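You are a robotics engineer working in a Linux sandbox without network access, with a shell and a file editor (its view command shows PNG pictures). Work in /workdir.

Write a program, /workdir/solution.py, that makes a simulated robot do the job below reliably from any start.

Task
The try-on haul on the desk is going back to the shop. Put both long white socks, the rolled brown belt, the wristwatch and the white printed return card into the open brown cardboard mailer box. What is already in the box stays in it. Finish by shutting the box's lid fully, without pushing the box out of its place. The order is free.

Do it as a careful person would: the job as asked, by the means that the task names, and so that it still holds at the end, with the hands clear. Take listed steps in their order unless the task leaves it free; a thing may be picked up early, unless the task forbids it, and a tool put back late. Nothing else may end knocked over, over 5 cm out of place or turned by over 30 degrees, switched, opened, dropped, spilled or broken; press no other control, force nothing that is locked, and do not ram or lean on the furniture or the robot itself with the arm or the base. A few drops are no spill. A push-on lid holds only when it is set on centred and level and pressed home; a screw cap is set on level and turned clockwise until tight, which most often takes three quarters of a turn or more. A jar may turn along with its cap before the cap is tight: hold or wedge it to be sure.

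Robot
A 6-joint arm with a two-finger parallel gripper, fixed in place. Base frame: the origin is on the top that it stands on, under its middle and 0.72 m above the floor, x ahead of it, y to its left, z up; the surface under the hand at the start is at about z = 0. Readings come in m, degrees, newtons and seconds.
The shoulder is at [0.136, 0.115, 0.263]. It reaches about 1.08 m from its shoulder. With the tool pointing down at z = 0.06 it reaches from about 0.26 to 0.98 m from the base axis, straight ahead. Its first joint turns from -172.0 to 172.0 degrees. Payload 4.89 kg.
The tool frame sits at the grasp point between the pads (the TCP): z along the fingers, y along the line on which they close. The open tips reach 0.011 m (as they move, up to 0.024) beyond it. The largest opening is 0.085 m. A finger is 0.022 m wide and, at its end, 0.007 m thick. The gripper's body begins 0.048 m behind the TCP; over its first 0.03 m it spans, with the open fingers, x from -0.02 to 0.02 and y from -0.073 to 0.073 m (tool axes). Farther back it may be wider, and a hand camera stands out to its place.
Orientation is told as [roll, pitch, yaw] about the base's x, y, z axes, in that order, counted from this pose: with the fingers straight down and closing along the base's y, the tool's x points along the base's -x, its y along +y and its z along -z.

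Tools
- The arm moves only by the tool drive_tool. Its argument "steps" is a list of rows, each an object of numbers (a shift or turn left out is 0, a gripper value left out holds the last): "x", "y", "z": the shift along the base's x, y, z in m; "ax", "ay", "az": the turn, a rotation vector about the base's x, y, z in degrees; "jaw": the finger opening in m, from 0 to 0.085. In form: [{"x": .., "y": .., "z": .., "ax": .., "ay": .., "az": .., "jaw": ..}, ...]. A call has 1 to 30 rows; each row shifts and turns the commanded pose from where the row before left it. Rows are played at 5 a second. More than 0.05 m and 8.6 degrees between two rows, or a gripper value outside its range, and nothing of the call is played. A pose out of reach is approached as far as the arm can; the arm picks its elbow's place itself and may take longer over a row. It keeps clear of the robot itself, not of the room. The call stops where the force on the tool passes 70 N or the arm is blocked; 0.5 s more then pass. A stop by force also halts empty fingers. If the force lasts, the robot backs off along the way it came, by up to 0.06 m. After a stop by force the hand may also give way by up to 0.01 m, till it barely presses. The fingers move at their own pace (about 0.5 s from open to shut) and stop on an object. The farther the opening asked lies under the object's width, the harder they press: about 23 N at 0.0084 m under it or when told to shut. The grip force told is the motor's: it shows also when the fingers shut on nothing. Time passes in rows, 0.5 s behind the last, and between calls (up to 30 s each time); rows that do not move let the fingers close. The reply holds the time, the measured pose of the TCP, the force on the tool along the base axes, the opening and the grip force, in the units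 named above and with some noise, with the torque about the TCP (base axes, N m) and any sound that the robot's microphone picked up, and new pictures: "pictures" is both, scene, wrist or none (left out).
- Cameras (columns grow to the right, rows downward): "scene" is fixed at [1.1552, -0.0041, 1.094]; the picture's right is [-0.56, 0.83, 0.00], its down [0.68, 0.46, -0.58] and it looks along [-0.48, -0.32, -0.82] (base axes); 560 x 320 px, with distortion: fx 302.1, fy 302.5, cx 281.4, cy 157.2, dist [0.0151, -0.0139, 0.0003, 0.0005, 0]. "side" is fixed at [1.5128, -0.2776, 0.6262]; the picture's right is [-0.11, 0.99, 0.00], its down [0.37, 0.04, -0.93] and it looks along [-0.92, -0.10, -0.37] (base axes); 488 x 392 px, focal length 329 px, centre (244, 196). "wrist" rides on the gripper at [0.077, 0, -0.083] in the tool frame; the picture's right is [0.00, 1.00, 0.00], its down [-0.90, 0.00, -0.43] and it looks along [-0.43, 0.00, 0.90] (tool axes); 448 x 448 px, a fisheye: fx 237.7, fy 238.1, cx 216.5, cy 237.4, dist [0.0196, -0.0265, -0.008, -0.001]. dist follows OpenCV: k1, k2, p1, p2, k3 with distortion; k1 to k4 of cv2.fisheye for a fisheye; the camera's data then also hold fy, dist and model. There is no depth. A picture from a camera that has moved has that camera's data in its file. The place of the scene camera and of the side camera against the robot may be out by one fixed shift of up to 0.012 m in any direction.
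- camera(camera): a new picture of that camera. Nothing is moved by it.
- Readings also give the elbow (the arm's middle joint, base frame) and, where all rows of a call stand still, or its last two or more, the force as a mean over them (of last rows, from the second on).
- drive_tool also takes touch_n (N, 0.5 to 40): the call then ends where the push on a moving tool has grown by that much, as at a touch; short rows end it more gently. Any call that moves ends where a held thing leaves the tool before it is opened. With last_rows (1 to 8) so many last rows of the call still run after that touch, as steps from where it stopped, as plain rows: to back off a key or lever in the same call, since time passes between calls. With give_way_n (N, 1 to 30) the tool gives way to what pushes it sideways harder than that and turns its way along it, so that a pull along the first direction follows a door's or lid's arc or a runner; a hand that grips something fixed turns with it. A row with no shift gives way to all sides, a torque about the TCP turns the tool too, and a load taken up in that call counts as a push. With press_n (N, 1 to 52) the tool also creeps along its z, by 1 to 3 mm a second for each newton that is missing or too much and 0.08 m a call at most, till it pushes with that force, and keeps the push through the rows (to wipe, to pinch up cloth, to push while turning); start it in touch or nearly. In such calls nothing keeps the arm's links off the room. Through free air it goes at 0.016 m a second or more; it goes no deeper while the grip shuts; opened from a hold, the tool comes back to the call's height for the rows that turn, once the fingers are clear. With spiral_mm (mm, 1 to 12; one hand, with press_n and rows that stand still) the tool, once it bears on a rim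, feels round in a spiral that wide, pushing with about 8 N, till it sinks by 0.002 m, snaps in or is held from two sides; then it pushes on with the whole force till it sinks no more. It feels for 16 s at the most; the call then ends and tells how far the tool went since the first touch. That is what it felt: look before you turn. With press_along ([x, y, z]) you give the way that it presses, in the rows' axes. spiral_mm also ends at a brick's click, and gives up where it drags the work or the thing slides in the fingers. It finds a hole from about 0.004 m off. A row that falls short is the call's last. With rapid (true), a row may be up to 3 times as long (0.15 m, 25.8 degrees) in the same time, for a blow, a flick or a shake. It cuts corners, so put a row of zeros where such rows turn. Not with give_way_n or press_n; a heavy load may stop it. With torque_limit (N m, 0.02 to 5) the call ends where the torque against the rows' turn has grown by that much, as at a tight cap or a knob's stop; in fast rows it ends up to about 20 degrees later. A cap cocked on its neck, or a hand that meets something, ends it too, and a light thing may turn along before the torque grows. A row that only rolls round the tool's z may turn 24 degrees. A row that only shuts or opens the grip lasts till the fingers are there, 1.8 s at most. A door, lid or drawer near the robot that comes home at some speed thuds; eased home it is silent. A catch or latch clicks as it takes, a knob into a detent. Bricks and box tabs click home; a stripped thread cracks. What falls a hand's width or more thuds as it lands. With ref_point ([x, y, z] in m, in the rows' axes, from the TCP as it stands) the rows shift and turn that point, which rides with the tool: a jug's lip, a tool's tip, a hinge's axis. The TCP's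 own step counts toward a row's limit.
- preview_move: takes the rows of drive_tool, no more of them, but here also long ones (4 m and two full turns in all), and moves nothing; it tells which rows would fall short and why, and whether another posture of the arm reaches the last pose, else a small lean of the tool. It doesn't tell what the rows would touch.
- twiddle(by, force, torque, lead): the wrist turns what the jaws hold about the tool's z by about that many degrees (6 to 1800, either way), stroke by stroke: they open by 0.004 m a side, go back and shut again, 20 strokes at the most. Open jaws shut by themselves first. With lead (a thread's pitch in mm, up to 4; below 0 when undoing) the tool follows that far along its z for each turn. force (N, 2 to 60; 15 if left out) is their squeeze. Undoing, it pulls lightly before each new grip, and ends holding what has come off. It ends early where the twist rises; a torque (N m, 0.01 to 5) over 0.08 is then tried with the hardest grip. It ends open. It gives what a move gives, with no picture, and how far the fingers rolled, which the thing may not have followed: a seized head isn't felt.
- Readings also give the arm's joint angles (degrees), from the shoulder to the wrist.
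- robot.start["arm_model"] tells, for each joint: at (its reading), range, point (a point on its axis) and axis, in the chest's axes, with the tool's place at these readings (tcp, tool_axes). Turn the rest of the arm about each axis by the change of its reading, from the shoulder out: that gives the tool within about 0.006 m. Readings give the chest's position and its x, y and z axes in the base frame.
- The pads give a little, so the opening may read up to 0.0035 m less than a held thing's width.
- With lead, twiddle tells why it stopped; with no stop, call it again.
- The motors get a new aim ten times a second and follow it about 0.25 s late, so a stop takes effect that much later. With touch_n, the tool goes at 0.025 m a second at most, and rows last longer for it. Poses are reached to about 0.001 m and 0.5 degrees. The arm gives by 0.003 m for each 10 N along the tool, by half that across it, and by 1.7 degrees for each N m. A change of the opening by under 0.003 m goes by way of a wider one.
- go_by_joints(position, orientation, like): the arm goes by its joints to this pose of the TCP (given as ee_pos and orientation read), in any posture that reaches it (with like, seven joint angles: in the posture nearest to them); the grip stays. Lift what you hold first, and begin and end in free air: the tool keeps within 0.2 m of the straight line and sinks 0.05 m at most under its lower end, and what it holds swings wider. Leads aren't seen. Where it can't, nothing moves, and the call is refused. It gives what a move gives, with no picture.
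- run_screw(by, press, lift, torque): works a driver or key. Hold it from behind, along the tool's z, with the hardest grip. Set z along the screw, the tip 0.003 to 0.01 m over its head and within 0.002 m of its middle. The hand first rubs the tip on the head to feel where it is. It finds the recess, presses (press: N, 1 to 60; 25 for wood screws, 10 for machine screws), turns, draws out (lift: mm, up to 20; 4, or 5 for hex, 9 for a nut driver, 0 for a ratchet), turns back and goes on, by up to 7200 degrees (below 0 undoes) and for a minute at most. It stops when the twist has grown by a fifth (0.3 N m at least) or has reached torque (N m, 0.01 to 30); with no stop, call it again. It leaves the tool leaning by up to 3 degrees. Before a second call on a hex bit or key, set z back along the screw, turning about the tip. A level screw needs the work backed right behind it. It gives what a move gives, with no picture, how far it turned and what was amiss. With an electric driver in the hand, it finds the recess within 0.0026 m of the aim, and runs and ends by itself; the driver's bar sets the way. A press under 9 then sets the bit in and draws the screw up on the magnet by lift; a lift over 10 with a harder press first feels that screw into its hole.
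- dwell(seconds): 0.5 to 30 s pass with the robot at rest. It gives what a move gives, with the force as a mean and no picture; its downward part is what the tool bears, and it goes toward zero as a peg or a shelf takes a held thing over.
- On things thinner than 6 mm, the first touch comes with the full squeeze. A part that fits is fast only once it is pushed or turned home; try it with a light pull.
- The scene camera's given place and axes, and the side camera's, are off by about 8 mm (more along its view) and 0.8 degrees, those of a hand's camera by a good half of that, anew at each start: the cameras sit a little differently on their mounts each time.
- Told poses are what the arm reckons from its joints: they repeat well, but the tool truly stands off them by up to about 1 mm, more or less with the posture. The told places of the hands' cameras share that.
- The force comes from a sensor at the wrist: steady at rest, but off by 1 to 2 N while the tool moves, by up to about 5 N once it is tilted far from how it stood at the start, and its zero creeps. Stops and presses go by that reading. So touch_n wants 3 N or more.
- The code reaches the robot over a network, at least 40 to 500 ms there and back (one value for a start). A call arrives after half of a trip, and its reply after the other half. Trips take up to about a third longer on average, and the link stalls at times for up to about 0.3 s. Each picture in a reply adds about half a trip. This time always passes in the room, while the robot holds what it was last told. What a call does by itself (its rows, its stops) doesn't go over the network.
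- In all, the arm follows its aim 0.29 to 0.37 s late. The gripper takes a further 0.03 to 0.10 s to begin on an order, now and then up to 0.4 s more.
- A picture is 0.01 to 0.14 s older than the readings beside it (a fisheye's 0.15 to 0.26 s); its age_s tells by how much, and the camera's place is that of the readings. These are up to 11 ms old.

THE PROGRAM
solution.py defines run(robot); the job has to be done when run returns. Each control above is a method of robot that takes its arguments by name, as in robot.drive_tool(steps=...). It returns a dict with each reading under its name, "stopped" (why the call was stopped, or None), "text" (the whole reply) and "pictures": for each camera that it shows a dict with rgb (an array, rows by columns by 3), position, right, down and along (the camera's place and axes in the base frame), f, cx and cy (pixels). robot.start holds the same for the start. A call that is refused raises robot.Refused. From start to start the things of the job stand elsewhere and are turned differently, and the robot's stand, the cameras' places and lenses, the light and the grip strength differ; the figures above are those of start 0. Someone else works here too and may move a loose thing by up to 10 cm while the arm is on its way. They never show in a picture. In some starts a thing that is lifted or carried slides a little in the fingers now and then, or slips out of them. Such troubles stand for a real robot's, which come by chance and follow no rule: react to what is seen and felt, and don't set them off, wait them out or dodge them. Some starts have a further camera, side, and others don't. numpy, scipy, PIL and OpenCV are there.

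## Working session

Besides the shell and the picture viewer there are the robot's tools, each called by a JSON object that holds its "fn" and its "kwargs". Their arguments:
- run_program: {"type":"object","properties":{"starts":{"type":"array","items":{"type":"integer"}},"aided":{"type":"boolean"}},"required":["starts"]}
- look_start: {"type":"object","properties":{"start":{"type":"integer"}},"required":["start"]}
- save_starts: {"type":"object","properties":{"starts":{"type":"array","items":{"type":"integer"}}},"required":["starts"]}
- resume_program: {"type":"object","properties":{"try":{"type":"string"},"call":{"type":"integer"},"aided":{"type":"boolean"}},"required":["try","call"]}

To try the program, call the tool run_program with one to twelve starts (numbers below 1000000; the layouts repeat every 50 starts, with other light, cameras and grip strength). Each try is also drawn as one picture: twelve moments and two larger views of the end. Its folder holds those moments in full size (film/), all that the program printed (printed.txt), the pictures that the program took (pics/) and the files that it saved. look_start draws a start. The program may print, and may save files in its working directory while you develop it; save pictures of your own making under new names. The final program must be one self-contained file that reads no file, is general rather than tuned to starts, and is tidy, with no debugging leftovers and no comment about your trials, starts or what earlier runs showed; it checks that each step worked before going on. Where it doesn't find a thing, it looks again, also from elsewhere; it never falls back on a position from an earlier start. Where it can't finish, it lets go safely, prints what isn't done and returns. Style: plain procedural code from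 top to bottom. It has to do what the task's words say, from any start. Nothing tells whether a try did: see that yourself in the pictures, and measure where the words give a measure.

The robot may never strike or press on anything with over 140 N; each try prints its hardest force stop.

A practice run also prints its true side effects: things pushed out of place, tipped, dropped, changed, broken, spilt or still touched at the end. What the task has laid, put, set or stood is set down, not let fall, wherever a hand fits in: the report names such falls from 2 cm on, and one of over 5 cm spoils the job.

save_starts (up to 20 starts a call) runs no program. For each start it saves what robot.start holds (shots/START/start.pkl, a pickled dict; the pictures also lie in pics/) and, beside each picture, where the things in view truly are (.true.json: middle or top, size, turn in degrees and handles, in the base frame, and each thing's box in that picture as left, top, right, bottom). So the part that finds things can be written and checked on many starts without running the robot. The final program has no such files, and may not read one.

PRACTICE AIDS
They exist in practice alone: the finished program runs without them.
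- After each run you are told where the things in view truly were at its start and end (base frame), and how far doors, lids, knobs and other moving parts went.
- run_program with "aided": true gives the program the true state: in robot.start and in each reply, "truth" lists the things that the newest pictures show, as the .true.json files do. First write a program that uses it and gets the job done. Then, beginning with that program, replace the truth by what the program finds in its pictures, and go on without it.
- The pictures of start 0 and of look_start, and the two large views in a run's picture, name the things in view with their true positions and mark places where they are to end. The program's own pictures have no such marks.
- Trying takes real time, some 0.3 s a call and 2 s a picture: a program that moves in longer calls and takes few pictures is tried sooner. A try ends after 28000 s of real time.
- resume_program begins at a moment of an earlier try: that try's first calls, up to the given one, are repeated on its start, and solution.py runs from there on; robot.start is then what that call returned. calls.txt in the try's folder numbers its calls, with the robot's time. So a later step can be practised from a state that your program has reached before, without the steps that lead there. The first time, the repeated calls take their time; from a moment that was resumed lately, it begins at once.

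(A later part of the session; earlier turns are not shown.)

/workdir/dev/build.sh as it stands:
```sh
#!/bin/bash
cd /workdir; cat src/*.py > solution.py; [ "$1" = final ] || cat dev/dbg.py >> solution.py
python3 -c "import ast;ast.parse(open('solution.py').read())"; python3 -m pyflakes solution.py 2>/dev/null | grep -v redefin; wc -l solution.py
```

{"fn": "run_program", "kwargs": {"starts": [82,83,84,85,86,87,88,89,105,110,111,112]}}

```text
start 82: the program ran to its end; ended at 299 s after 140 calls; force stops 0; side effects: none; picture: runs/028_start82/film.png
truly, at the start (base frame, m): white sock middle [0.327, 0.462, 0.008], its own corners (two of the hem, then the upper outer ends) [[0.194, 0.605, 0.01], [0.296, 0.39, 0.009], [0.502, 0.366, 0.01], [0.502, 0.428, 0.011]], the middle of its top edge [0.316, 0.487, 0.006], 100% lying open; mailer box middle [0.4, 0.83, 0.048], turned -90.0 degrees; white sock middle [0.29, 0.29, 0.01], its own corners (two of the hem, then the upper outer ends) [[0.164, 0.43, 0.01], [0.266, 0.215, 0.009], [0.363, 0.235, 0.032], [0.399, 0.278, 0.026]], the middle of its top edge [0.286, 0.312, 0.006], 96% lying open; rolled belt middle [0.088, 0.738, 0.019], turned 169.0 degrees; wristwatch middle [0.044, 0.54, 0.014], turned -28.0 degrees; return card middle [0.555, 0.46, 0.0], its own corners [[0.514, 0.521, 0.0], [0.52, 0.394, 0.0], [0.596, 0.398, 0.0], [0.59, 0.525, 0.0]], 100% lying open; mailer lid middle [0.639, 0.83, 0.276], turned to 112.0 degrees (shut 0.0, open 112.0)
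truly, at the end (base frame, m): white sock middle [0.502, 0.827, 0.04], its own corners (two of the hem, then the upper outer ends) [[0.51, 0.917, 0.05], [0.44, 0.759, 0.03], [0.527, 0.92, 0.011], [0.556, 0.886, 0.007]], the middle of its top edge [0.523, 0.756, 0.051], 53% lying open; mailer box middle [0.4, 0.83, 0.048], turned -90.0 degrees; white sock middle [0.387, 0.823, 0.033], its own corners (two of the hem, then the upper outer ends) [[0.404, 0.915, 0.043], [0.32, 0.755, 0.021], [0.406, 0.9, 0.022], [0.452, 0.893, 0.027]], the middle of its top edge [0.403, 0.752, 0.041], 56% lying open; rolled belt middle [0.296, 0.733, 0.037], turned -71.0 degrees; wristwatch middle [0.295, 0.855, 0.035], turned 46.0 degrees; return card middle [0.405, 0.956, 0.03], its own corners [[0.435, 0.894, 0.056], [0.45, 1.009, 0.005], [0.375, 1.019, 0.005], [0.359, 0.903, 0.055]], 99% lying open; mailer lid middle [0.378, 0.83, 0.092], turned to -0.0 degrees (shut 0.0, open 112.0); navy shorts middle [0.401, 0.845, 0.013], its own corners (two of the hem, then the upper outer ends) [[0.3, 1.024, 0.006], [0.299, 1.015, 0.011], [0.285, 0.901, 0.016], [0.29, 0.911, 0.017]], the middle of its top edge [0.287, 0.712, 0.01], 28% lying open; parcel scale tare button middle [0.184, 1.13, 0.019], slid to -0.0 (shut 0.0, open 0.002)
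truly, parts that move: mailer lid turns from 0 (shut) to 112 (open) degrees: 112 at the start, -0 to 112 on the way, -0 at the end; wide desk drawer slides from 0 (shut) to 328 (open) mm: 0 at the start, 0 to 0 on the way, 0 at the end; parcel scale tare button slides from 0 (shut) to 2 (open) mm: -0 at the start, -0 to -0 on the way, -0 at the end
the lid is shut

start 83: the program ran to its end; ended at 351 s after 146 calls; force stops 0; side effects: none; picture: runs/028_start83/film.png
truly, at the start (base frame, m): white sock middle [0.558, 0.095, 0.008], its own corners (two of the hem, then the upper outer ends) [[0.565, 0.291, 0.01], [0.485, 0.067, 0.009], [0.613, -0.096, 0.01], [0.657, -0.052, 0.011]], the middle of its top edge [0.568, 0.121, 0.006], 100% lying open; mailer box middle [0.87, 0.304, 0.048], turned -135.0 degrees; white sock middle [0.41, 0.0, 0.01], its own corners (two of the hem, then the upper outer ends) [[0.42, 0.188, 0.01], [0.341, -0.036, 0.009], [0.423, -0.09, 0.032], [0.479, -0.086, 0.026]], the middle of its top edge [0.423, 0.019, 0.006], 96% lying open; rolled belt middle [0.632, 0.657, 0.019], turned 30.0 degrees; wristwatch middle [0.364, 0.429, 0.014], turned -80.0 degrees; return card middle [0.718, -0.067, 0.0], its own corners [[0.732, 0.006, 0.0], [0.647, -0.089, 0.0], [0.703, -0.14, 0.0], [0.788, -0.045, 0.0]], 100% lying open; mailer lid middle [1.039, 0.135, 0.276], turned to 112.0 degrees (shut 0.0, open 112.0)
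truly, at the end (base frame, m): white sock middle [0.942, 0.231, 0.041], its own corners (two of the hem, then the upper outer ends) [[1.01, 0.29, 0.055], [0.85, 0.226, 0.029], [1.021, 0.283, 0.009], [1.028, 0.235, 0.007]], the middle of its top edge [0.907, 0.165, 0.054], 52% lying open; mailer box middle [0.87, 0.304, 0.048], turned -135.0 degrees; white sock middle [0.851, 0.316, 0.033], its own corners (two of the hem, then the upper outer ends) [[0.911, 0.366, 0.043], [0.767, 0.318, 0.023], [0.932, 0.353, 0.022], [0.961, 0.325, 0.031]], the middle of its top edge [0.809, 0.24, 0.042], 56% lying open; rolled belt middle [0.745, 0.341, 0.037], turned 61.0 degrees; wristwatch middle [0.838, 0.441, 0.025], turned -9.0 degrees; return card middle [0.951, 0.375, 0.034], its own corners [[0.937, 0.307, 0.059], [1.019, 0.39, 0.009], [0.965, 0.443, 0.01], [0.883, 0.36, 0.059]], 99% lying open; mailer lid middle [0.854, 0.32, 0.092], turned to -0.0 degrees (shut 0.0, open 112.0); tape measure middle [0.657, 0.29, 0.037], turned -135.0 degrees; navy shorts middle [0.879, 0.311, 0.014], its own corners (two of the hem, then the upper outer ends) [[0.929, 0.512, 0.006], [0.922, 0.506, 0.011], [0.831, 0.427, 0.015], [0.835, 0.426, 0.016]], the middle of its top edge [0.705, 0.292, 0.012], 29% lying open
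truly, parts that move: mailer lid turns from 0 (shut) to 112 (open) degrees: 112 at the start, -0 to 112 on the way, -0 at the end; wide desk drawer slides from 0 (shut) to 328 (open) mm: 0 at the start, 0 to 0 on the way, 0 at the end; parcel scale tare button slides from 0 (shut) to 2 (open) mm: -0 at the start, -0 to -0 on the way, -0 at the end; left top desk drawer slides from 0 (shut) to 367 (open) mm: 0 at the start, 0 to 0 on the way, 0 at the end; left middle desk drawer slides from 0 (shut) to 367 (open) mm: 0 at the start, 0 to 0 on the way, 0 at the end
the lid is shut

start 84: the program ran to its end; ended at 310 s after 146 calls; force stops 0; side effects: none; picture: runs/028_start84/film.png
truly, at the start (base frame, m): white sock middle [0.327, 0.462, 0.008], its own corners (two of the hem, then the upper outer ends) [[0.194, 0.605, 0.01], [0.296, 0.39, 0.009], [0.502, 0.366, 0.01], [0.502, 0.428, 0.011]], the middle of its top edge [0.316, 0.487, 0.006], 100% lying open; mailer box middle [0.4, 0.83, 0.048], turned -90.0 degrees; white sock middle [0.29, 0.29, 0.01], its own corners (two of the hem, then the upper outer ends) [[0.164, 0.43, 0.01], [0.266, 0.215, 0.009], [0.363, 0.235, 0.032], [0.399, 0.278, 0.026]], the middle of its top edge [0.286, 0.312, 0.006], 96% lying open; rolled belt middle [0.103, 0.88, 0.019], turned -179.0 degrees; wristwatch middle [0.097, 0.497, 0.014], turned 117.0 degrees; return card middle [0.555, 0.46, 0.0], its own corners [[0.514, 0.521, 0.0], [0.52, 0.394, 0.0], [0.596, 0.398, 0.0], [0.59, 0.525, 0.0]], 100% lying open; mailer lid middle [0.639, 0.83, 0.276], turned to 112.0 degrees (shut 0.0, open 112.0)
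truly, at the end (base frame, m): white sock middle [0.517, 0.82, 0.039], its own corners (two of the hem, then the upper outer ends) [[0.539, 0.91, 0.043], [0.451, 0.756, 0.032], [0.527, 0.904, 0.019], [0.557, 0.879, 0.007]], the middle of its top edge [0.536, 0.75, 0.048], 49% lying open; mailer box middle [0.4, 0.83, 0.048], turned -90.0 degrees; white sock middle [0.395, 0.811, 0.034], its own corners (two of the hem, then the upper outer ends) [[0.405, 0.889, 0.049], [0.332, 0.752, 0.028], [0.421, 0.898, 0.023], [0.442, 0.872, 0.024]], the middle of its top edge [0.414, 0.739, 0.043], 57% lying open; rolled belt middle [0.288, 0.801, 0.035], turned 72.0 degrees; wristwatch middle [0.313, 0.898, 0.031], turned 103.0 degrees; return card middle [0.41, 0.963, 0.015], its own corners [[0.448, 0.9, 0.028], [0.448, 1.025, 0.005], [0.372, 1.025, 0.004], [0.372, 0.9, 0.025]], 100% lying open; mailer lid middle [0.377, 0.83, 0.092], turned to -0.0 degrees (shut 0.0, open 112.0); tape measure middle [0.26, 0.67, 0.037], turned -90.0 degrees; navy shorts middle [0.404, 0.835, 0.014], its own corners (two of the hem, then the upper outer ends) [[0.298, 1.013, 0.006], [0.297, 1.002, 0.012], [0.288, 0.884, 0.017], [0.296, 0.884, 0.019]], the middle of its top edge [0.29, 0.703, 0.014], 30% lying open; parcel scale tare button middle [0.184, 1.13, 0.019], slid to -0.0 (shut 0.0, open 0.002)
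truly, parts that move: mailer lid turns from 0 (shut) to 112 (open) degrees: 112 at the start, -0 to 112 on the way, -0 at the end; wide desk drawer slides from 0 (shut) to 328 (open) mm: 0 at the start, 0 to 0 on the way, 0 at the end; parcel scale tare button slides from 0 (shut) to 2 (open) mm: -0 at the start, -0 to -0 on the way, -0 at the end
the lid is shut

start 85: the program ran to its end; ended at 316 s after 139 calls; force stops 0; side effects: none; picture: runs/028_start85/film.png
truly, at the start (base frame, m): white sock middle [0.327, 0.512, 0.008], its own corners (two of the hem, then the upper outer ends) [[0.194, 0.655, 0.01], [0.296, 0.44, 0.009], [0.502, 0.416, 0.01], [0.502, 0.478, 0.011]], the middle of its top edge [0.316, 0.537, 0.006], 100% lying open; mailer box middle [0.4, 0.88, 0.048], turned -90.0 degrees; white sock middle [0.29, 0.34, 0.01], its own corners (two of the hem, then the upper outer ends) [[0.164, 0.48, 0.01], [0.266, 0.265, 0.009], [0.363, 0.286, 0.032], [0.399, 0.328, 0.026]], the middle of its top edge [0.286, 0.362, 0.006], 96% lying open; rolled belt middle [0.029, 0.797, 0.019], turned 148.0 degrees; wristwatch middle [0.106, 0.585, 0.014], turned 131.0 degrees; return card middle [0.555, 0.51, 0.0], its own corners [[0.514, 0.571, 0.0], [0.52, 0.445, 0.0], [0.596, 0.449, 0.0], [0.59, 0.575, 0.0]], 100% lying open; mailer lid middle [0.639, 0.88, 0.276], turned to 112.0 degrees (shut 0.0, open 112.0)
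truly, at the end (base frame, m): white sock middle [0.52, 0.834, 0.034], its own corners (two of the hem, then the upper outer ends) [[0.551, 0.928, 0.023], [0.45, 0.77, 0.04], [0.526, 0.911, 0.017], [0.556, 0.886, 0.007]], the middle of its top edge [0.535, 0.773, 0.039], 50% lying open; mailer box middle [0.4, 0.88, 0.048], turned -90.0 degrees; white sock middle [0.414, 0.871, 0.033], its own corners (two of the hem, then the upper outer ends) [[0.4, 0.961, 0.032], [0.363, 0.801, 0.019], [0.441, 0.968, 0.025], [0.485, 0.95, 0.047]], the middle of its top edge [0.439, 0.805, 0.047], 62% lying open; rolled belt middle [0.324, 0.793, 0.038], turned -78.0 degrees; wristwatch middle [0.316, 0.927, 0.034], turned -82.0 degrees; return card middle [0.421, 0.989, 0.033], its own corners [[0.453, 0.927, 0.058], [0.463, 1.046, 0.014], [0.388, 1.051, 0.009], [0.378, 0.931, 0.05]], 100% lying open; mailer lid middle [0.377, 0.88, 0.092], turned to -0.0 degrees (shut 0.0, open 112.0); navy shorts middle [0.403, 0.891, 0.013], its own corners (two of the hem, then the upper outer ends) [[0.299, 1.072, 0.006], [0.299, 1.062, 0.011], [0.288, 0.944, 0.015], [0.306, 0.938, 0.017]], the middle of its top edge [0.29, 0.756, 0.014], 29% lying open
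truly, parts that move: mailer lid turns from 0 (shut) to 112 (open) degrees: 112 at the start, -0 to 112 on the way, -0 at the end; chair-side left top drawer slides from 0 (shut) to 226 (open) mm: 0 at the start, 0 to 0 on the way, 0 at the end; parcel scale tare button slides from 0 (shut) to 2 (open) mm: -0 at the start, -0 to -0 on the way, -0 at the end
the lid is shut

start 86: the program ran to its end; ended at 283 s after 140 calls; force stops 0; side effects: none; picture: runs/028_start86/film.png
truly, at the start (base frame, m): white sock middle [0.327, 0.462, 0.008], its own corners (two of the hem, then the upper outer ends) [[0.194, 0.605, 0.01], [0.296, 0.39, 0.009], [0.502, 0.366, 0.01], [0.502, 0.428, 0.011]], the middle of its top edge [0.316, 0.487, 0.006], 100% lying open; mailer box middle [0.4, 0.83, 0.048], turned -90.0 degrees; white sock middle [0.29, 0.29, 0.01], its own corners (two of the hem, then the upper outer ends) [[0.164, 0.43, 0.01], [0.266, 0.215, 0.009], [0.363, 0.235, 0.032], [0.399, 0.278, 0.026]], the middle of its top edge [0.286, 0.312, 0.006], 96% lying open; rolled belt middle [0.025, 0.823, 0.019], turned -5.0 degrees; wristwatch middle [0.083, 0.656, 0.014], turned 117.0 degrees; return card middle [0.555, 0.46, 0.0], its own corners [[0.514, 0.521, 0.0], [0.52, 0.394, 0.0], [0.596, 0.398, 0.0], [0.59, 0.525, 0.0]], 100% lying open; mailer lid middle [0.639, 0.83, 0.276], turned to 112.0 degrees (shut 0.0, open 112.0)
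truly, at the end (base frame, m): white sock middle [0.512, 0.822, 0.038], its own corners (two of the hem, then the upper outer ends) [[0.543, 0.914, 0.035], [0.444, 0.75, 0.036], [0.529, 0.904, 0.008], [0.556, 0.872, 0.007]], the middle of its top edge [0.528, 0.758, 0.044], 49% lying open; mailer box middle [0.4, 0.83, 0.048], turned -90.0 degrees; white sock middle [0.388, 0.816, 0.033], its own corners (two of the hem, then the upper outer ends) [[0.405, 0.873, 0.041], [0.32, 0.766, 0.025], [0.404, 0.907, 0.023], [0.447, 0.899, 0.025]], the middle of its top edge [0.404, 0.732, 0.04], 56% lying open; rolled belt middle [0.297, 0.741, 0.038], turned -77.0 degrees; wristwatch middle [0.306, 0.885, 0.033], turned 117.0 degrees; return card middle [0.405, 0.94, 0.035], its own corners [[0.434, 0.877, 0.061], [0.451, 0.992, 0.009], [0.376, 1.003, 0.009], [0.359, 0.888, 0.06]], 99% lying open; mailer lid middle [0.378, 0.83, 0.092], turned to -0.0 degrees (shut 0.0, open 112.0); navy shorts middle [0.403, 0.84, 0.014], its own corners (two of the hem, then the upper outer ends) [[0.296, 1.018, 0.006], [0.296, 1.009, 0.011], [0.287, 0.891, 0.015], [0.298, 0.888, 0.017]], the middle of its top edge [0.291, 0.705, 0.014], 29% lying open
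truly, parts that move: mailer lid turns from 0 (shut) to 112 (open) degrees: 112 at the start, -0 to 112 on the way, -0 at the end; wide desk drawer slides from 0 (shut) to 328 (open) mm: 0 at the start, 0 to 0 on the way, 0 at the end; chair-side left top drawer slides from 0 (shut) to 226 (open) mm: 0 at the start, 0 to 0 on the way, 0 at the end; left top desk drawer slides from 0 (shut) to 367 (open) mm: 0 at the start, 0 to 0 on the way, 0 at the end; parcel scale tare button slides from 0 (shut) to 2 (open) mm: -0 at the start, -0 to -0 on the way, -0 at the end
the lid is shut

start 87: the program ran to its end; ended at 283 s after 140 calls; force stops 0; side effects: none; picture: runs/028_start87/film.png
truly, at the start (base frame, m): white sock middle [0.327, 0.462, 0.008], its own corners (two of the hem, then the upper outer ends) [[0.194, 0.605, 0.01], [0.296, 0.39, 0.009], [0.502, 0.366, 0.01], [0.502, 0.428, 0.011]], the middle of its top edge [0.316, 0.487, 0.006], 100% lying open; mailer box middle [0.4, 0.83, 0.048], turned -90.0 degrees; white sock middle [0.29, 0.29, 0.01], its own corners (two of the hem, then the upper outer ends) [[0.164, 0.43, 0.01], [0.266, 0.215, 0.009], [0.363, 0.236, 0.032], [0.399, 0.278, 0.026]], the middle of its top edge [0.286, 0.312, 0.006], 96% lying open; rolled belt middle [0.104, 0.732, 0.019], turned 142.0 degrees; wristwatch middle [0.086, 0.445, 0.014], turned -59.0 degrees; return card middle [0.555, 0.46, 0.0], its own corners [[0.514, 0.521, 0.0], [0.52, 0.395, 0.0], [0.596, 0.399, 0.0], [0.59, 0.525, 0.0]], 100% lying open; mailer lid middle [0.639, 0.83, 0.276], turned to 112.0 degrees (shut 0.0, open 112.0)
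truly, at the end (base frame, m): white sock middle [0.511, 0.83, 0.038], its own corners (two of the hem, then the upper outer ends) [[0.534, 0.916, 0.044], [0.443, 0.767, 0.031], [0.535, 0.923, 0.01], [0.556, 0.893, 0.007]], the middle of its top edge [0.528, 0.756, 0.045], 51% lying open; mailer box middle [0.4, 0.83, 0.048], turned -90.0 degrees; white sock middle [0.382, 0.83, 0.032], its own corners (two of the hem, then the upper outer ends) [[0.389, 0.923, 0.031], [0.318, 0.76, 0.022], [0.422, 0.925, 0.024], [0.464, 0.894, 0.04]], the middle of its top edge [0.398, 0.761, 0.046], 60% lying open; rolled belt middle [0.278, 0.779, 0.034], turned 117.0 degrees; wristwatch middle [0.287, 0.858, 0.031], turned 34.0 degrees; return card middle [0.421, 0.938, 0.034], its own corners [[0.461, 0.881, 0.058], [0.457, 0.998, 0.009], [0.381, 0.996, 0.011], [0.385, 0.879, 0.06]], 100% lying open; mailer lid middle [0.377, 0.83, 0.092], turned to -0.0 degrees (shut 0.0, open 112.0); navy shorts middle [0.403, 0.848, 0.014], its own corners (two of the hem, then the upper outer ends) [[0.299, 1.025, 0.006], [0.3, 1.018, 0.011], [0.288, 0.903, 0.016], [0.299, 0.919, 0.018]], the middle of its top edge [0.289, 0.721, 0.019], 29% lying open; parcel scale tare button middle [0.184, 1.13, 0.019], slid to -0.0 (shut 0.0, open 0.002)
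truly, parts that move: mailer lid turns from 0 (shut) to 112 (open) degrees: 112 at the start, -0 to 112 on the way, -0 at the end; wide desk drawer slides from 0 (shut) to 328 (open) mm: 0 at the start, 0 to 0 on the way, 0 at the end; parcel scale tare button slides from 0 (shut) to 2 (open) mm: -0 at the start, -0 to -0 on the way, -0 at the end
the lid is shut

start 88: the program ran to its end; ended at 306 s after 137 calls; force stops 0; side effects: none; picture: runs/028_start88/film.png
truly, at the start (base frame, m): white sock middle [0.593, 0.131, 0.008], its own corners (two of the hem, then the upper outer ends) [[0.6, 0.326, 0.01], [0.521, 0.102, 0.009], [0.649, -0.061, 0.01], [0.693, -0.016, 0.011]], the middle of its top edge [0.603, 0.157, 0.006], 100% lying open; mailer box middle [0.905, 0.34, 0.048], turned -135.0 degrees; white sock middle [0.445, 0.035, 0.01], its own corners (two of the hem, then the upper outer ends) [[0.455, 0.223, 0.01], [0.376, -0.001, 0.009], [0.459, -0.055, 0.032], [0.514, -0.051, 0.026]], the middle of its top edge [0.458, 0.054, 0.006], 96% lying open; rolled belt middle [0.445, 0.546, 0.019], turned 125.0 degrees; wristwatch middle [0.335, 0.364, 0.014], turned 48.0 degrees; return card middle [0.753, -0.032, 0.0], its own corners [[0.767, 0.041, 0.0], [0.682, -0.053, 0.0], [0.739, -0.104, 0.0], [0.824, -0.01, 0.0]], 100% lying open; mailer lid middle [1.074, 0.171, 0.276], turned to 112.0 degrees (shut 0.0, open 112.0)
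truly, at the end (base frame, m): white sock middle [0.986, 0.256, 0.037], its own corners (two of the hem, then the upper outer ends) [[1.071, 0.293, 0.038], [0.889, 0.257, 0.035], [1.057, 0.307, 0.012], [1.051, 0.272, 0.007]], the middle of its top edge [0.949, 0.197, 0.04], 47% lying open; mailer box middle [0.905, 0.34, 0.048], turned -135.0 degrees; white sock middle [0.89, 0.343, 0.033], its own corners (two of the hem, then the upper outer ends) [[0.952, 0.382, 0.047], [0.808, 0.354, 0.025], [0.974, 0.388, 0.023], [0.997, 0.352, 0.028]], the middle of its top edge [0.843, 0.275, 0.038], 57% lying open; rolled belt middle [0.772, 0.317, 0.038], turned -138.0 degrees; wristwatch middle [0.869, 0.434, 0.034], turned 79.0 degrees; return card middle [1.002, 0.407, 0.031], its own corners [[1.003, 0.336, 0.051], [1.064, 0.437, 0.004], [1.001, 0.478, 0.011], [0.94, 0.378, 0.059]], 99% lying open; mailer lid middle [0.889, 0.356, 0.092], turned to -0.0 degrees (shut 0.0, open 112.0); navy shorts middle [0.912, 0.347, 0.013], its own corners (two of the hem, then the upper outer ends) [[0.964, 0.549, 0.006], [0.956, 0.543, 0.011], [0.853, 0.463, 0.015], [0.855, 0.46, 0.018]], the middle of its top edge [0.739, 0.327, 0.007], 30% lying open; parcel scale tare button middle [0.964, 0.704, 0.019], slid to -0.0 (shut 0.0, open 0.002)
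truly, parts that move: mailer lid turns from 0 (shut) to 112 (open) degrees: 112 at the start, -0 to 112 on the way, -0 at the end; wide desk drawer slides from 0 (shut) to 328 (open) mm: 0 at the start, 0 to 0 on the way, 0 at the end; parcel scale tare button slides from 0 (shut) to 2 (open) mm: -0 at the start, -0 to -0 on the way, -0 at the end; left top desk drawer slides from 0 (shut) to 367 (open) mm: 0 at the start, 0 to 0 on the way, 0 at the end
the lid is shut

start 89: the program ran to its end; ended at 307 s after 152 calls; force stops 0; side effects: none; picture: runs/028_start89/film.png
truly, at the start (base frame, m): white sock middle [0.593, 0.131, 0.008], its own corners (two of the hem, then the upper outer ends) [[0.6, 0.326, 0.01], [0.521, 0.102, 0.009], [0.649, -0.061, 0.01], [0.693, -0.017, 0.011]], the middle of its top edge [0.603, 0.157, 0.006], 100% lying open; mailer box middle [0.905, 0.339, 0.048], turned -135.0 degrees; white sock middle [0.445, 0.035, 0.01], its own corners (two of the hem, then the upper outer ends) [[0.455, 0.223, 0.01], [0.376, -0.001, 0.009], [0.459, -0.055, 0.032], [0.514, -0.051, 0.026]], the middle of its top edge [0.458, 0.054, 0.006], 96% lying open; rolled belt middle [0.519, 0.502, 0.019], turned -9.0 degrees; wristwatch middle [0.305, 0.37, 0.014], turned 26.0 degrees; return card middle [0.753, -0.032, 0.0], its own corners [[0.767, 0.041, 0.0], [0.682, -0.054, 0.0], [0.739, -0.104, 0.0], [0.824, -0.01, 0.0]], 100% lying open; mailer lid middle [1.074, 0.171, 0.276], turned to 112.0 degrees (shut 0.0, open 112.0)
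truly, at the end (base frame, m): white sock middle [0.986, 0.252, 0.035], its own corners (two of the hem, then the upper outer ends) [[1.07, 0.295, 0.02], [0.891, 0.255, 0.038], [1.05, 0.305, 0.016], [1.048, 0.261, 0.007]], the middle of its top edge [0.952, 0.195, 0.039], 45% lying open; mailer box middle [0.905, 0.339, 0.048], turned -135.0 degrees; white sock middle [0.887, 0.344, 0.033], its own corners (two of the hem, then the upper outer ends) [[0.953, 0.396, 0.043], [0.798, 0.337, 0.022], [0.973, 0.382, 0.022], [0.992, 0.35, 0.035]], the middle of its top edge [0.853, 0.279, 0.046], 56% lying open; rolled belt middle [0.77, 0.356, 0.037], turned -114.0 degrees; wristwatch middle [0.886, 0.449, 0.032], turned 74.0 degrees; return card middle [1.005, 0.396, 0.032], its own corners [[1.009, 0.325, 0.052], [1.067, 0.428, 0.007], [1.002, 0.467, 0.011], [0.944, 0.363, 0.056]], 100% lying open; mailer lid middle [0.889, 0.355, 0.092], turned to -0.0 degrees (shut 0.0, open 112.0); navy shorts middle [0.914, 0.346, 0.014], its own corners (two of the hem, then the upper outer ends) [[0.965, 0.548, 0.006], [0.958, 0.542, 0.01], [0.868, 0.463, 0.016], [0.873, 0.452, 0.018]], the middle of its top edge [0.74, 0.327, 0.015], 29% lying open
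truly, parts that move: mailer lid turns from 0 (shut) to 112 (open) degrees: 112 at the start, -0 to 112 on the way, -0 at the end; wide desk drawer slides from 0 (shut) to 328 (open) mm: 0 at the start, 0 to 0 on the way, 0 at the end; parcel scale tare button slides from 0 (shut) to 2 (open) mm: -0 at the start, -0 to -0 on the way, -0 at the end
the watch: it is no longer where it was
the lid is shut

start 105: the program ran to its end; ended at 342 s after 155 calls; force stops 0; side effects: none; picture: runs/028_start105/film.png
truly, at the start (base frame, m): white sock middle [0.411, -0.327, 0.008], its own corners (two of the hem, then the upper outer ends) [[0.555, -0.194, 0.01], [0.34, -0.296, 0.009], [0.316, -0.502, 0.01], [0.378, -0.502, 0.011]], the middle of its top edge [0.437, -0.316, 0.006], 100% lying open; mailer box middle [0.78, -0.4, 0.048], turned 180.0 degrees; white sock middle [0.24, -0.29, 0.01], its own corners (two of the hem, then the upper outer ends) [[0.38, -0.164, 0.01], [0.165, -0.266, 0.009], [0.185, -0.363, 0.032], [0.228, -0.399, 0.026]], the middle of its top edge [0.262, -0.286, 0.006], 96% lying open; rolled belt middle [0.524, 0.002, 0.019], turned 68.0 degrees; wristwatch middle [0.334, 0.044, 0.014], turned 60.0 degrees; return card middle [0.41, -0.555, 0.0], its own corners [[0.471, -0.514, 0.0], [0.344, -0.521, 0.0], [0.348, -0.596, 0.0], [0.475, -0.59, 0.0]], 100% lying open; mailer lid middle [0.78, -0.639, 0.276], turned to 112.0 degrees (shut 0.0, open 112.0)
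truly, at the end (base frame, m): white sock middle [0.78, -0.504, 0.041], its own corners (two of the hem, then the upper outer ends) [[0.889, -0.549, 0.011], [0.71, -0.438, 0.053], [0.834, -0.499, 0.038], [0.8, -0.526, 0.013]], the middle of its top edge [0.734, -0.53, 0.041], 51% lying open; mailer box middle [0.78, -0.4, 0.048], turned -180.0 degrees; white sock middle [0.779, -0.381, 0.033], its own corners (two of the hem, then the upper outer ends) [[0.856, -0.391, 0.044], [0.725, -0.318, 0.025], [0.848, -0.409, 0.022], [0.85, -0.453, 0.029]], the middle of its top edge [0.694, -0.402, 0.039], 54% lying open; rolled belt middle [0.681, -0.294, 0.037], turned -178.0 degrees; wristwatch middle [0.856, -0.287, 0.023], turned 119.0 degrees; return card middle [0.884, -0.407, 0.036], its own corners [[0.829, -0.449, 0.061], [0.944, -0.441, 0.009], [0.94, -0.365, 0.011], [0.825, -0.373, 0.063]], 98% lying open; mailer lid middle [0.78, -0.378, 0.092], turned to -0.0 degrees (shut 0.0, open 112.0); tape measure middle [0.62, -0.259, 0.037], turned -180.0 degrees; navy shorts middle [0.788, -0.404, 0.014], its own corners (two of the hem, then the upper outer ends) [[0.972, -0.306, 0.006], [0.962, -0.305, 0.011], [0.841, -0.29, 0.016], [0.845, -0.302, 0.019]], the middle of its top edge [0.654, -0.29, 0.011], 31% lying open
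truly, parts that move: mailer lid turns from 0 (shut) to 112 (open) degrees: 112 at the start, -0 to 112 on the way, -0 at the end; wide desk drawer slides from 0 (shut) to 328 (open) mm: 0 at the start, 0 to 0 on the way, 0 at the end; parcel scale tare button slides from 0 (shut) to 2 (open) mm: -0 at the start, -0 to -0 on the way, -0 at the end
the watch: it is no longer where it was
the lid is shut

start 110: the program ran to its end; ended at 298 s after 141 calls; force stops 0; side effects: none; picture: runs/028_start110/film.png
truly, at the start (base frame, m): white sock middle [0.461, -0.327, 0.008], its own corners (two of the hem, then the upper outer ends) [[0.605, -0.194, 0.01], [0.39, -0.296, 0.009], [0.366, -0.502, 0.01], [0.428, -0.502, 0.011]], the middle of its top edge [0.487, -0.316, 0.006], 100% lying open; mailer box middle [0.83, -0.4, 0.048], turned 180.0 degrees; white sock middle [0.29, -0.29, 0.01], its own corners (two of the hem, then the upper outer ends) [[0.43, -0.164, 0.01], [0.215, -0.266, 0.009], [0.235, -0.363, 0.032], [0.278, -0.399, 0.026]], the middle of its top edge [0.312, -0.286, 0.006], 96% lying open; rolled belt middle [0.603, 0.0, 0.019], turned -77.0 degrees; wristwatch middle [0.336, 0.074, 0.014], turned 163.0 degrees; return card middle [0.46, -0.555, 0.0], its own corners [[0.521, -0.514, 0.0], [0.394, -0.521, 0.0], [0.398, -0.596, 0.0], [0.525, -0.59, 0.0]], 100% lying open; mailer lid middle [0.83, -0.639, 0.276], turned to 112.0 degrees (shut 0.0, open 112.0)
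truly, at the end (base frame, m): white sock middle [0.835, -0.504, 0.037], its own corners (two of the hem, then the upper outer ends) [[0.967, -0.52, 0.033], [0.848, -0.468, 0.049], [0.807, -0.445, 0.024], [0.817, -0.496, 0.036]], the middle of its top edge [0.815, -0.542, 0.023], 54% lying open; mailer box middle [0.83, -0.4, 0.048], turned 180.0 degrees; white sock middle [0.828, -0.378, 0.033], its own corners (two of the hem, then the upper outer ends) [[0.906, -0.383, 0.041], [0.772, -0.314, 0.023], [0.905, -0.413, 0.022], [0.904, -0.455, 0.033]], the middle of its top edge [0.745, -0.397, 0.042], 58% lying open; rolled belt middle [0.743, -0.293, 0.039], turned -159.0 degrees; wristwatch middle [0.91, -0.281, 0.026], turned -70.0 degrees; return card middle [0.939, -0.396, 0.034], its own corners [[0.879, -0.431, 0.06], [0.995, -0.438, 0.011], [1.0, -0.362, 0.01], [0.882, -0.355, 0.057]], 99% lying open; mailer lid middle [0.83, -0.378, 0.092], turned to -0.0 degrees (shut 0.0, open 112.0); tape measure middle [0.67, -0.26, 0.037], turned -180.0 degrees; navy shorts middle [0.842, -0.403, 0.014], its own corners (two of the hem, then the upper outer ends) [[1.023, -0.299, 0.006], [1.014, -0.298, 0.011], [0.895, -0.285, 0.014], [0.901, -0.291, 0.014]], the middle of its top edge [0.705, -0.291, 0.015], 30% lying open; parcel scale tare button middle [1.13, -0.184, 0.019], slid to -0.0 (shut 0.0, open 0.002)
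truly, parts that move: mailer lid turns from 0 (shut) to 112 (open) degrees: 112 at the start, -0 to 112 on the way, -0 at the end; parcel scale tare button slides from 0 (shut) to 2 (open) mm: -0 at the start, -0 to -0 on the way, -0 at the end; wide desk drawer slides from 0 (shut) to 328 (open) mm: 0 at the start, 0 to 0 on the way, 0 at the end
the lid is shut

start 111: the program ran to its end; ended at 299 s after 140 calls; force stops 0; side effects: none; picture: runs/028_start111/film.png
truly, at the start (base frame, m): white sock middle [0.593, 0.131, 0.008], its own corners (two of the hem, then the upper outer ends) [[0.6, 0.326, 0.01], [0.521, 0.102, 0.009], [0.649, -0.061, 0.01], [0.693, -0.017, 0.011]], the middle of its top edge [0.603, 0.157, 0.006], 100% lying open; mailer box middle [0.905, 0.339, 0.048], turned -135.0 degrees; white sock middle [0.445, 0.035, 0.01], its own corners (two of the hem, then the upper outer ends) [[0.455, 0.223, 0.01], [0.376, -0.001, 0.009], [0.459, -0.055, 0.032], [0.514, -0.051, 0.026]], the middle of its top edge [0.458, 0.054, 0.006], 96% lying open; rolled belt middle [0.483, 0.564, 0.019], turned 2.0 degrees; wristwatch middle [0.342, 0.297, 0.014], turned 71.0 degrees; return card middle [0.753, -0.032, 0.0], its own corners [[0.767, 0.041, 0.0], [0.682, -0.054, 0.0], [0.739, -0.104, 0.0], [0.824, -0.01, 0.0]], 100% lying open; mailer lid middle [1.074, 0.171, 0.276], turned to 112.0 degrees (shut 0.0, open 112.0)
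truly, at the end (base frame, m): white sock middle [0.985, 0.259, 0.038], its own corners (two of the hem, then the upper outer ends) [[1.06, 0.307, 0.045], [0.891, 0.257, 0.036], [1.065, 0.321, 0.013], [1.065, 0.279, 0.007]], the middle of its top edge [0.947, 0.191, 0.042], 50% lying open; mailer box middle [0.905, 0.339, 0.048], turned -135.0 degrees; white sock middle [0.891, 0.345, 0.033], its own corners (two of the hem, then the upper outer ends) [[0.95, 0.385, 0.043], [0.808, 0.351, 0.022], [0.981, 0.385, 0.022], [1.004, 0.355, 0.033]], the middle of its top edge [0.846, 0.271, 0.043], 57% lying open; rolled belt middle [0.769, 0.354, 0.037], turned -109.0 degrees; wristwatch middle [0.86, 0.449, 0.028], turned -92.0 degrees; return card middle [0.989, 0.404, 0.035], its own corners [[0.98, 0.334, 0.06], [1.056, 0.423, 0.01], [0.999, 0.473, 0.011], [0.922, 0.384, 0.06]], 100% lying open; mailer lid middle [0.889, 0.355, 0.092], turned to -0.0 degrees (shut 0.0, open 112.0); navy shorts middle [0.918, 0.346, 0.014], its own corners (two of the hem, then the upper outer ends) [[0.968, 0.546, 0.006], [0.962, 0.539, 0.011], [0.879, 0.46, 0.014], [0.89, 0.456, 0.019]], the middle of its top edge [0.744, 0.328, 0.016], 28% lying open; parcel scale tare button middle [0.964, 0.704, 0.019], slid to -0.0 (shut 0.0, open 0.002)
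truly, parts that move: mailer lid turns from 0 (shut) to 112 (open) degrees: 112 at the start, -0 to 112 on the way, -0 at the end; wide desk drawer slides from 0 (shut) to 328 (open) mm: 0 at the start, 0 to 0 on the way, 0 at the end; parcel scale tare button slides from 0 (shut) to 2 (open) mm: -0 at the start, -0 to -0 on the way, -0 at the end
the lid is shut

start 112: the program ran to its end; ended at 301 s after 140 calls; force stops 0; side effects: none; picture: runs/028_start112/film.png
truly, at the start (base frame, m): white sock middle [0.593, 0.131, 0.008], its own corners (two of the hem, then the upper outer ends) [[0.6, 0.326, 0.01], [0.521, 0.102, 0.009], [0.649, -0.061, 0.01], [0.693, -0.016, 0.011]], the middle of its top edge [0.603, 0.157, 0.006], 100% lying open; mailer box middle [0.905, 0.34, 0.048], turned -135.0 degrees; white sock middle [0.445, 0.035, 0.01], its own corners (two of the hem, then the upper outer ends) [[0.455, 0.223, 0.01], [0.376, -0.001, 0.009], [0.459, -0.055, 0.032], [0.514, -0.051, 0.026]], the middle of its top edge [0.458, 0.054, 0.006], 96% lying open; rolled belt middle [0.575, 0.517, 0.019], turned -154.0 degrees; wristwatch middle [0.311, 0.366, 0.014], turned 83.0 degrees; return card middle [0.753, -0.032, 0.0], its own corners [[0.767, 0.041, 0.0], [0.682, -0.053, 0.0], [0.739, -0.104, 0.0], [0.824, -0.01, 0.0]], 100% lying open; mailer lid middle [1.074, 0.171, 0.276], turned to 112.0 degrees (shut 0.0, open 112.0)
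truly, at the end (base frame, m): white sock middle [0.977, 0.248, 0.037], its own corners (two of the hem, then the upper outer ends) [[1.066, 0.297, 0.033], [0.878, 0.25, 0.035], [1.038, 0.291, 0.021], [1.041, 0.255, 0.007]], the middle of its top edge [0.944, 0.195, 0.045], 52% lying open; mailer box middle [0.905, 0.34, 0.048], turned -135.0 degrees; white sock middle [0.895, 0.327, 0.034], its own corners (two of the hem, then the upper outer ends) [[0.955, 0.387, 0.038], [0.808, 0.324, 0.025], [0.973, 0.365, 0.023], [0.997, 0.328, 0.036]], the middle of its top edge [0.861, 0.263, 0.049], 57% lying open; rolled belt middle [0.787, 0.371, 0.036], turned 32.0 degrees; wristwatch middle [0.874, 0.436, 0.034], turned 71.0 degrees; return card middle [0.975, 0.388, 0.039], its own corners [[0.967, 0.319, 0.065], [1.041, 0.407, 0.011], [0.984, 0.457, 0.013], [0.909, 0.369, 0.066]], 99% lying open; mailer lid middle [0.889, 0.356, 0.092], turned to -0.0 degrees (shut 0.0, open 112.0); navy shorts middle [0.913, 0.343, 0.013], its own corners (two of the hem, then the upper outer ends) [[0.971, 0.544, 0.006], [0.964, 0.538, 0.011], [0.87, 0.465, 0.014], [0.878, 0.461, 0.016]], the middle of its top edge [0.737, 0.327, 0.008], 30% lying open
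truly, parts that move: mailer lid turns from 0 (shut) to 112 (open) degrees: 112 at the start, -0 to 112 on the way, -0 at the end; wide desk drawer slides from 0 (shut) to 328 (open) mm: 0 at the start, 0 to 0 on the way, 0 at the end; parcel scale tare button slides from 0 (shut) to 2 (open) mm: -0 at the start, -0 to -0 on the way, -0 at the end; left top desk drawer slides from 0 (shut) to 367 (open) mm: 0 at the start, 0 to 0 on the way, 0 at the end
the lid is shut
```

```bash
cd /workdir; cp -r src dev/src_v5; dev/build.sh final
python3 - <<'E'
import ast,re
src=open('solution.py').read()
t=ast.parse(src)
defs=[]
for n in t.body:
    if isinstance(n,(ast.FunctionDef,ast.ClassDef)): defs.append(n.name)
    if isinstance(n,ast.Assign):
        for x in ast.walk(n.targets[0]):
            if isinstance(x,ast.Name): defs.append(x.id)
used=[n.id for n in ast.walk(t) if isinstance(n,ast.Name) and isinstance(n.ctx,ast.Load)]
print('unused top-level:',[d for d in defs if d not in used])
print('dups',[d for d in set(defs) if defs.count(d)>1])
# unused params / locals
for f in [n for n in ast.walk(t) if isinstance(n,ast.FunctionDef)]:
    loads={n.id for n in ast.walk(f) if isinstance(n,ast.Name) and isinstance(n.ctx,ast.Load)}
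    stores={n.id for n in ast.walk(f) if isinstance(n,ast.Name) and isinstance(n.ctx,ast.Store)}|{a.arg for a in f.args.args}
    u=[s for s in stores-loads if s!='_']
    if u: print(f.name,u)
print('long lines',[(i+1,len(l)) for i,l in enumerate(src.split('\n')) if len(l)>120])
print('state keys',{k:src.count("'%s'"%k) for k in set(re.findall(r"state\['([a-z A-Z]+)'\]",src))})
E
grep -n -i -E "open\(|pickle|truth|debug|trial|start [0-9]|imwrite|TODO" solution.py; grep -n "print(" solution.py; grep -n "#" solution.py
```

```text
1511 solution.py
unused top-level: ['run']
dups []
prepare ['b']
plan_rigid ['above']
card_landing ['front']
long lines [(260, 121), (503, 124), (545, 123), (577, 121), (622, 127), (633, 128), (649, 124), (755, 134), (919, 122), (1055, 125), (1059, 123), (1072, 122), (1247, 121), (1453, 124)]
state keys {'chest': 2, 'R': 10, 'box': 34, 'tried': 5, 'model': 4, 'robot': 5, 'gains': 4, 'misses': 4, 'lifted': 4, 'p': 87, 'reply': 1, 'views': 2, 'white': 3, 'joints': 3, 'slips': 4, 'way back': 9, 'inside': 4, 'width': 15}
903:            print('while looking for the %s: %s' % (kind, mishap))
971:def footprint(kind, thing):
1006:                landing = best_landing(kind, footprint(kind, thing), level @ (grip - thing['p']), level @ R)
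1419:            print('the lid: %s' % mishap)
1435:        print('while putting it back: %s' % mishap)
1448:        print('while letting go: %s' % mishap)
1473:            print('the %s: %s' % (kind, mishap))
1485:            print('while looking into the box: %s' % mishap)
1507:        print('stopped: %s' % mishap)
1510:        print('not done: the %s is %s' % (kind, place))
1511:    print('the lid is shut' if shut else 'not done: the lid is not shut')
10:# Sizes of the things (m). The box frame has x along the hinge, away from the robot,
11:# y from the hinge to the front wall and z up from the desk under the box's middle.
23:# How far a thing is lifted over the desk, how high the TCP goes over the wall, and how far a doubled sock hangs (m).
26:# Finger openings (m) on the way down to a thing, that show a good hold, and that let it go.
31:# Where the things go if there is room (box frame), and how far the card is slid over the desk's edge.
35:# From this far from the base (m) on, the arm is soft enough to press steadily on the desk.
49:# ---------------------------------------------------------------- geometry
113:# ---------------------------------------------------------------- the arm
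200:# ---------------------------------------------------------------- moving
299:# ---------------------------------------------------------------- cameras
442:# ---------------------------------------------------------------- finding the box
493:# ---------------------------------------------------------------- finding the things
808:# ---------------------------------------------------------------- looking round
907:# ---------------------------------------------------------------- room in the box
954:# ---------------------------------------------------------------- the belt and the watch
1110:# ---------------------------------------------------------------- the socks
1184:# ---------------------------------------------------------------- the card
1360:# ---------------------------------------------------------------- the lid
1423:# ---------------------------------------------------------------- the job
```

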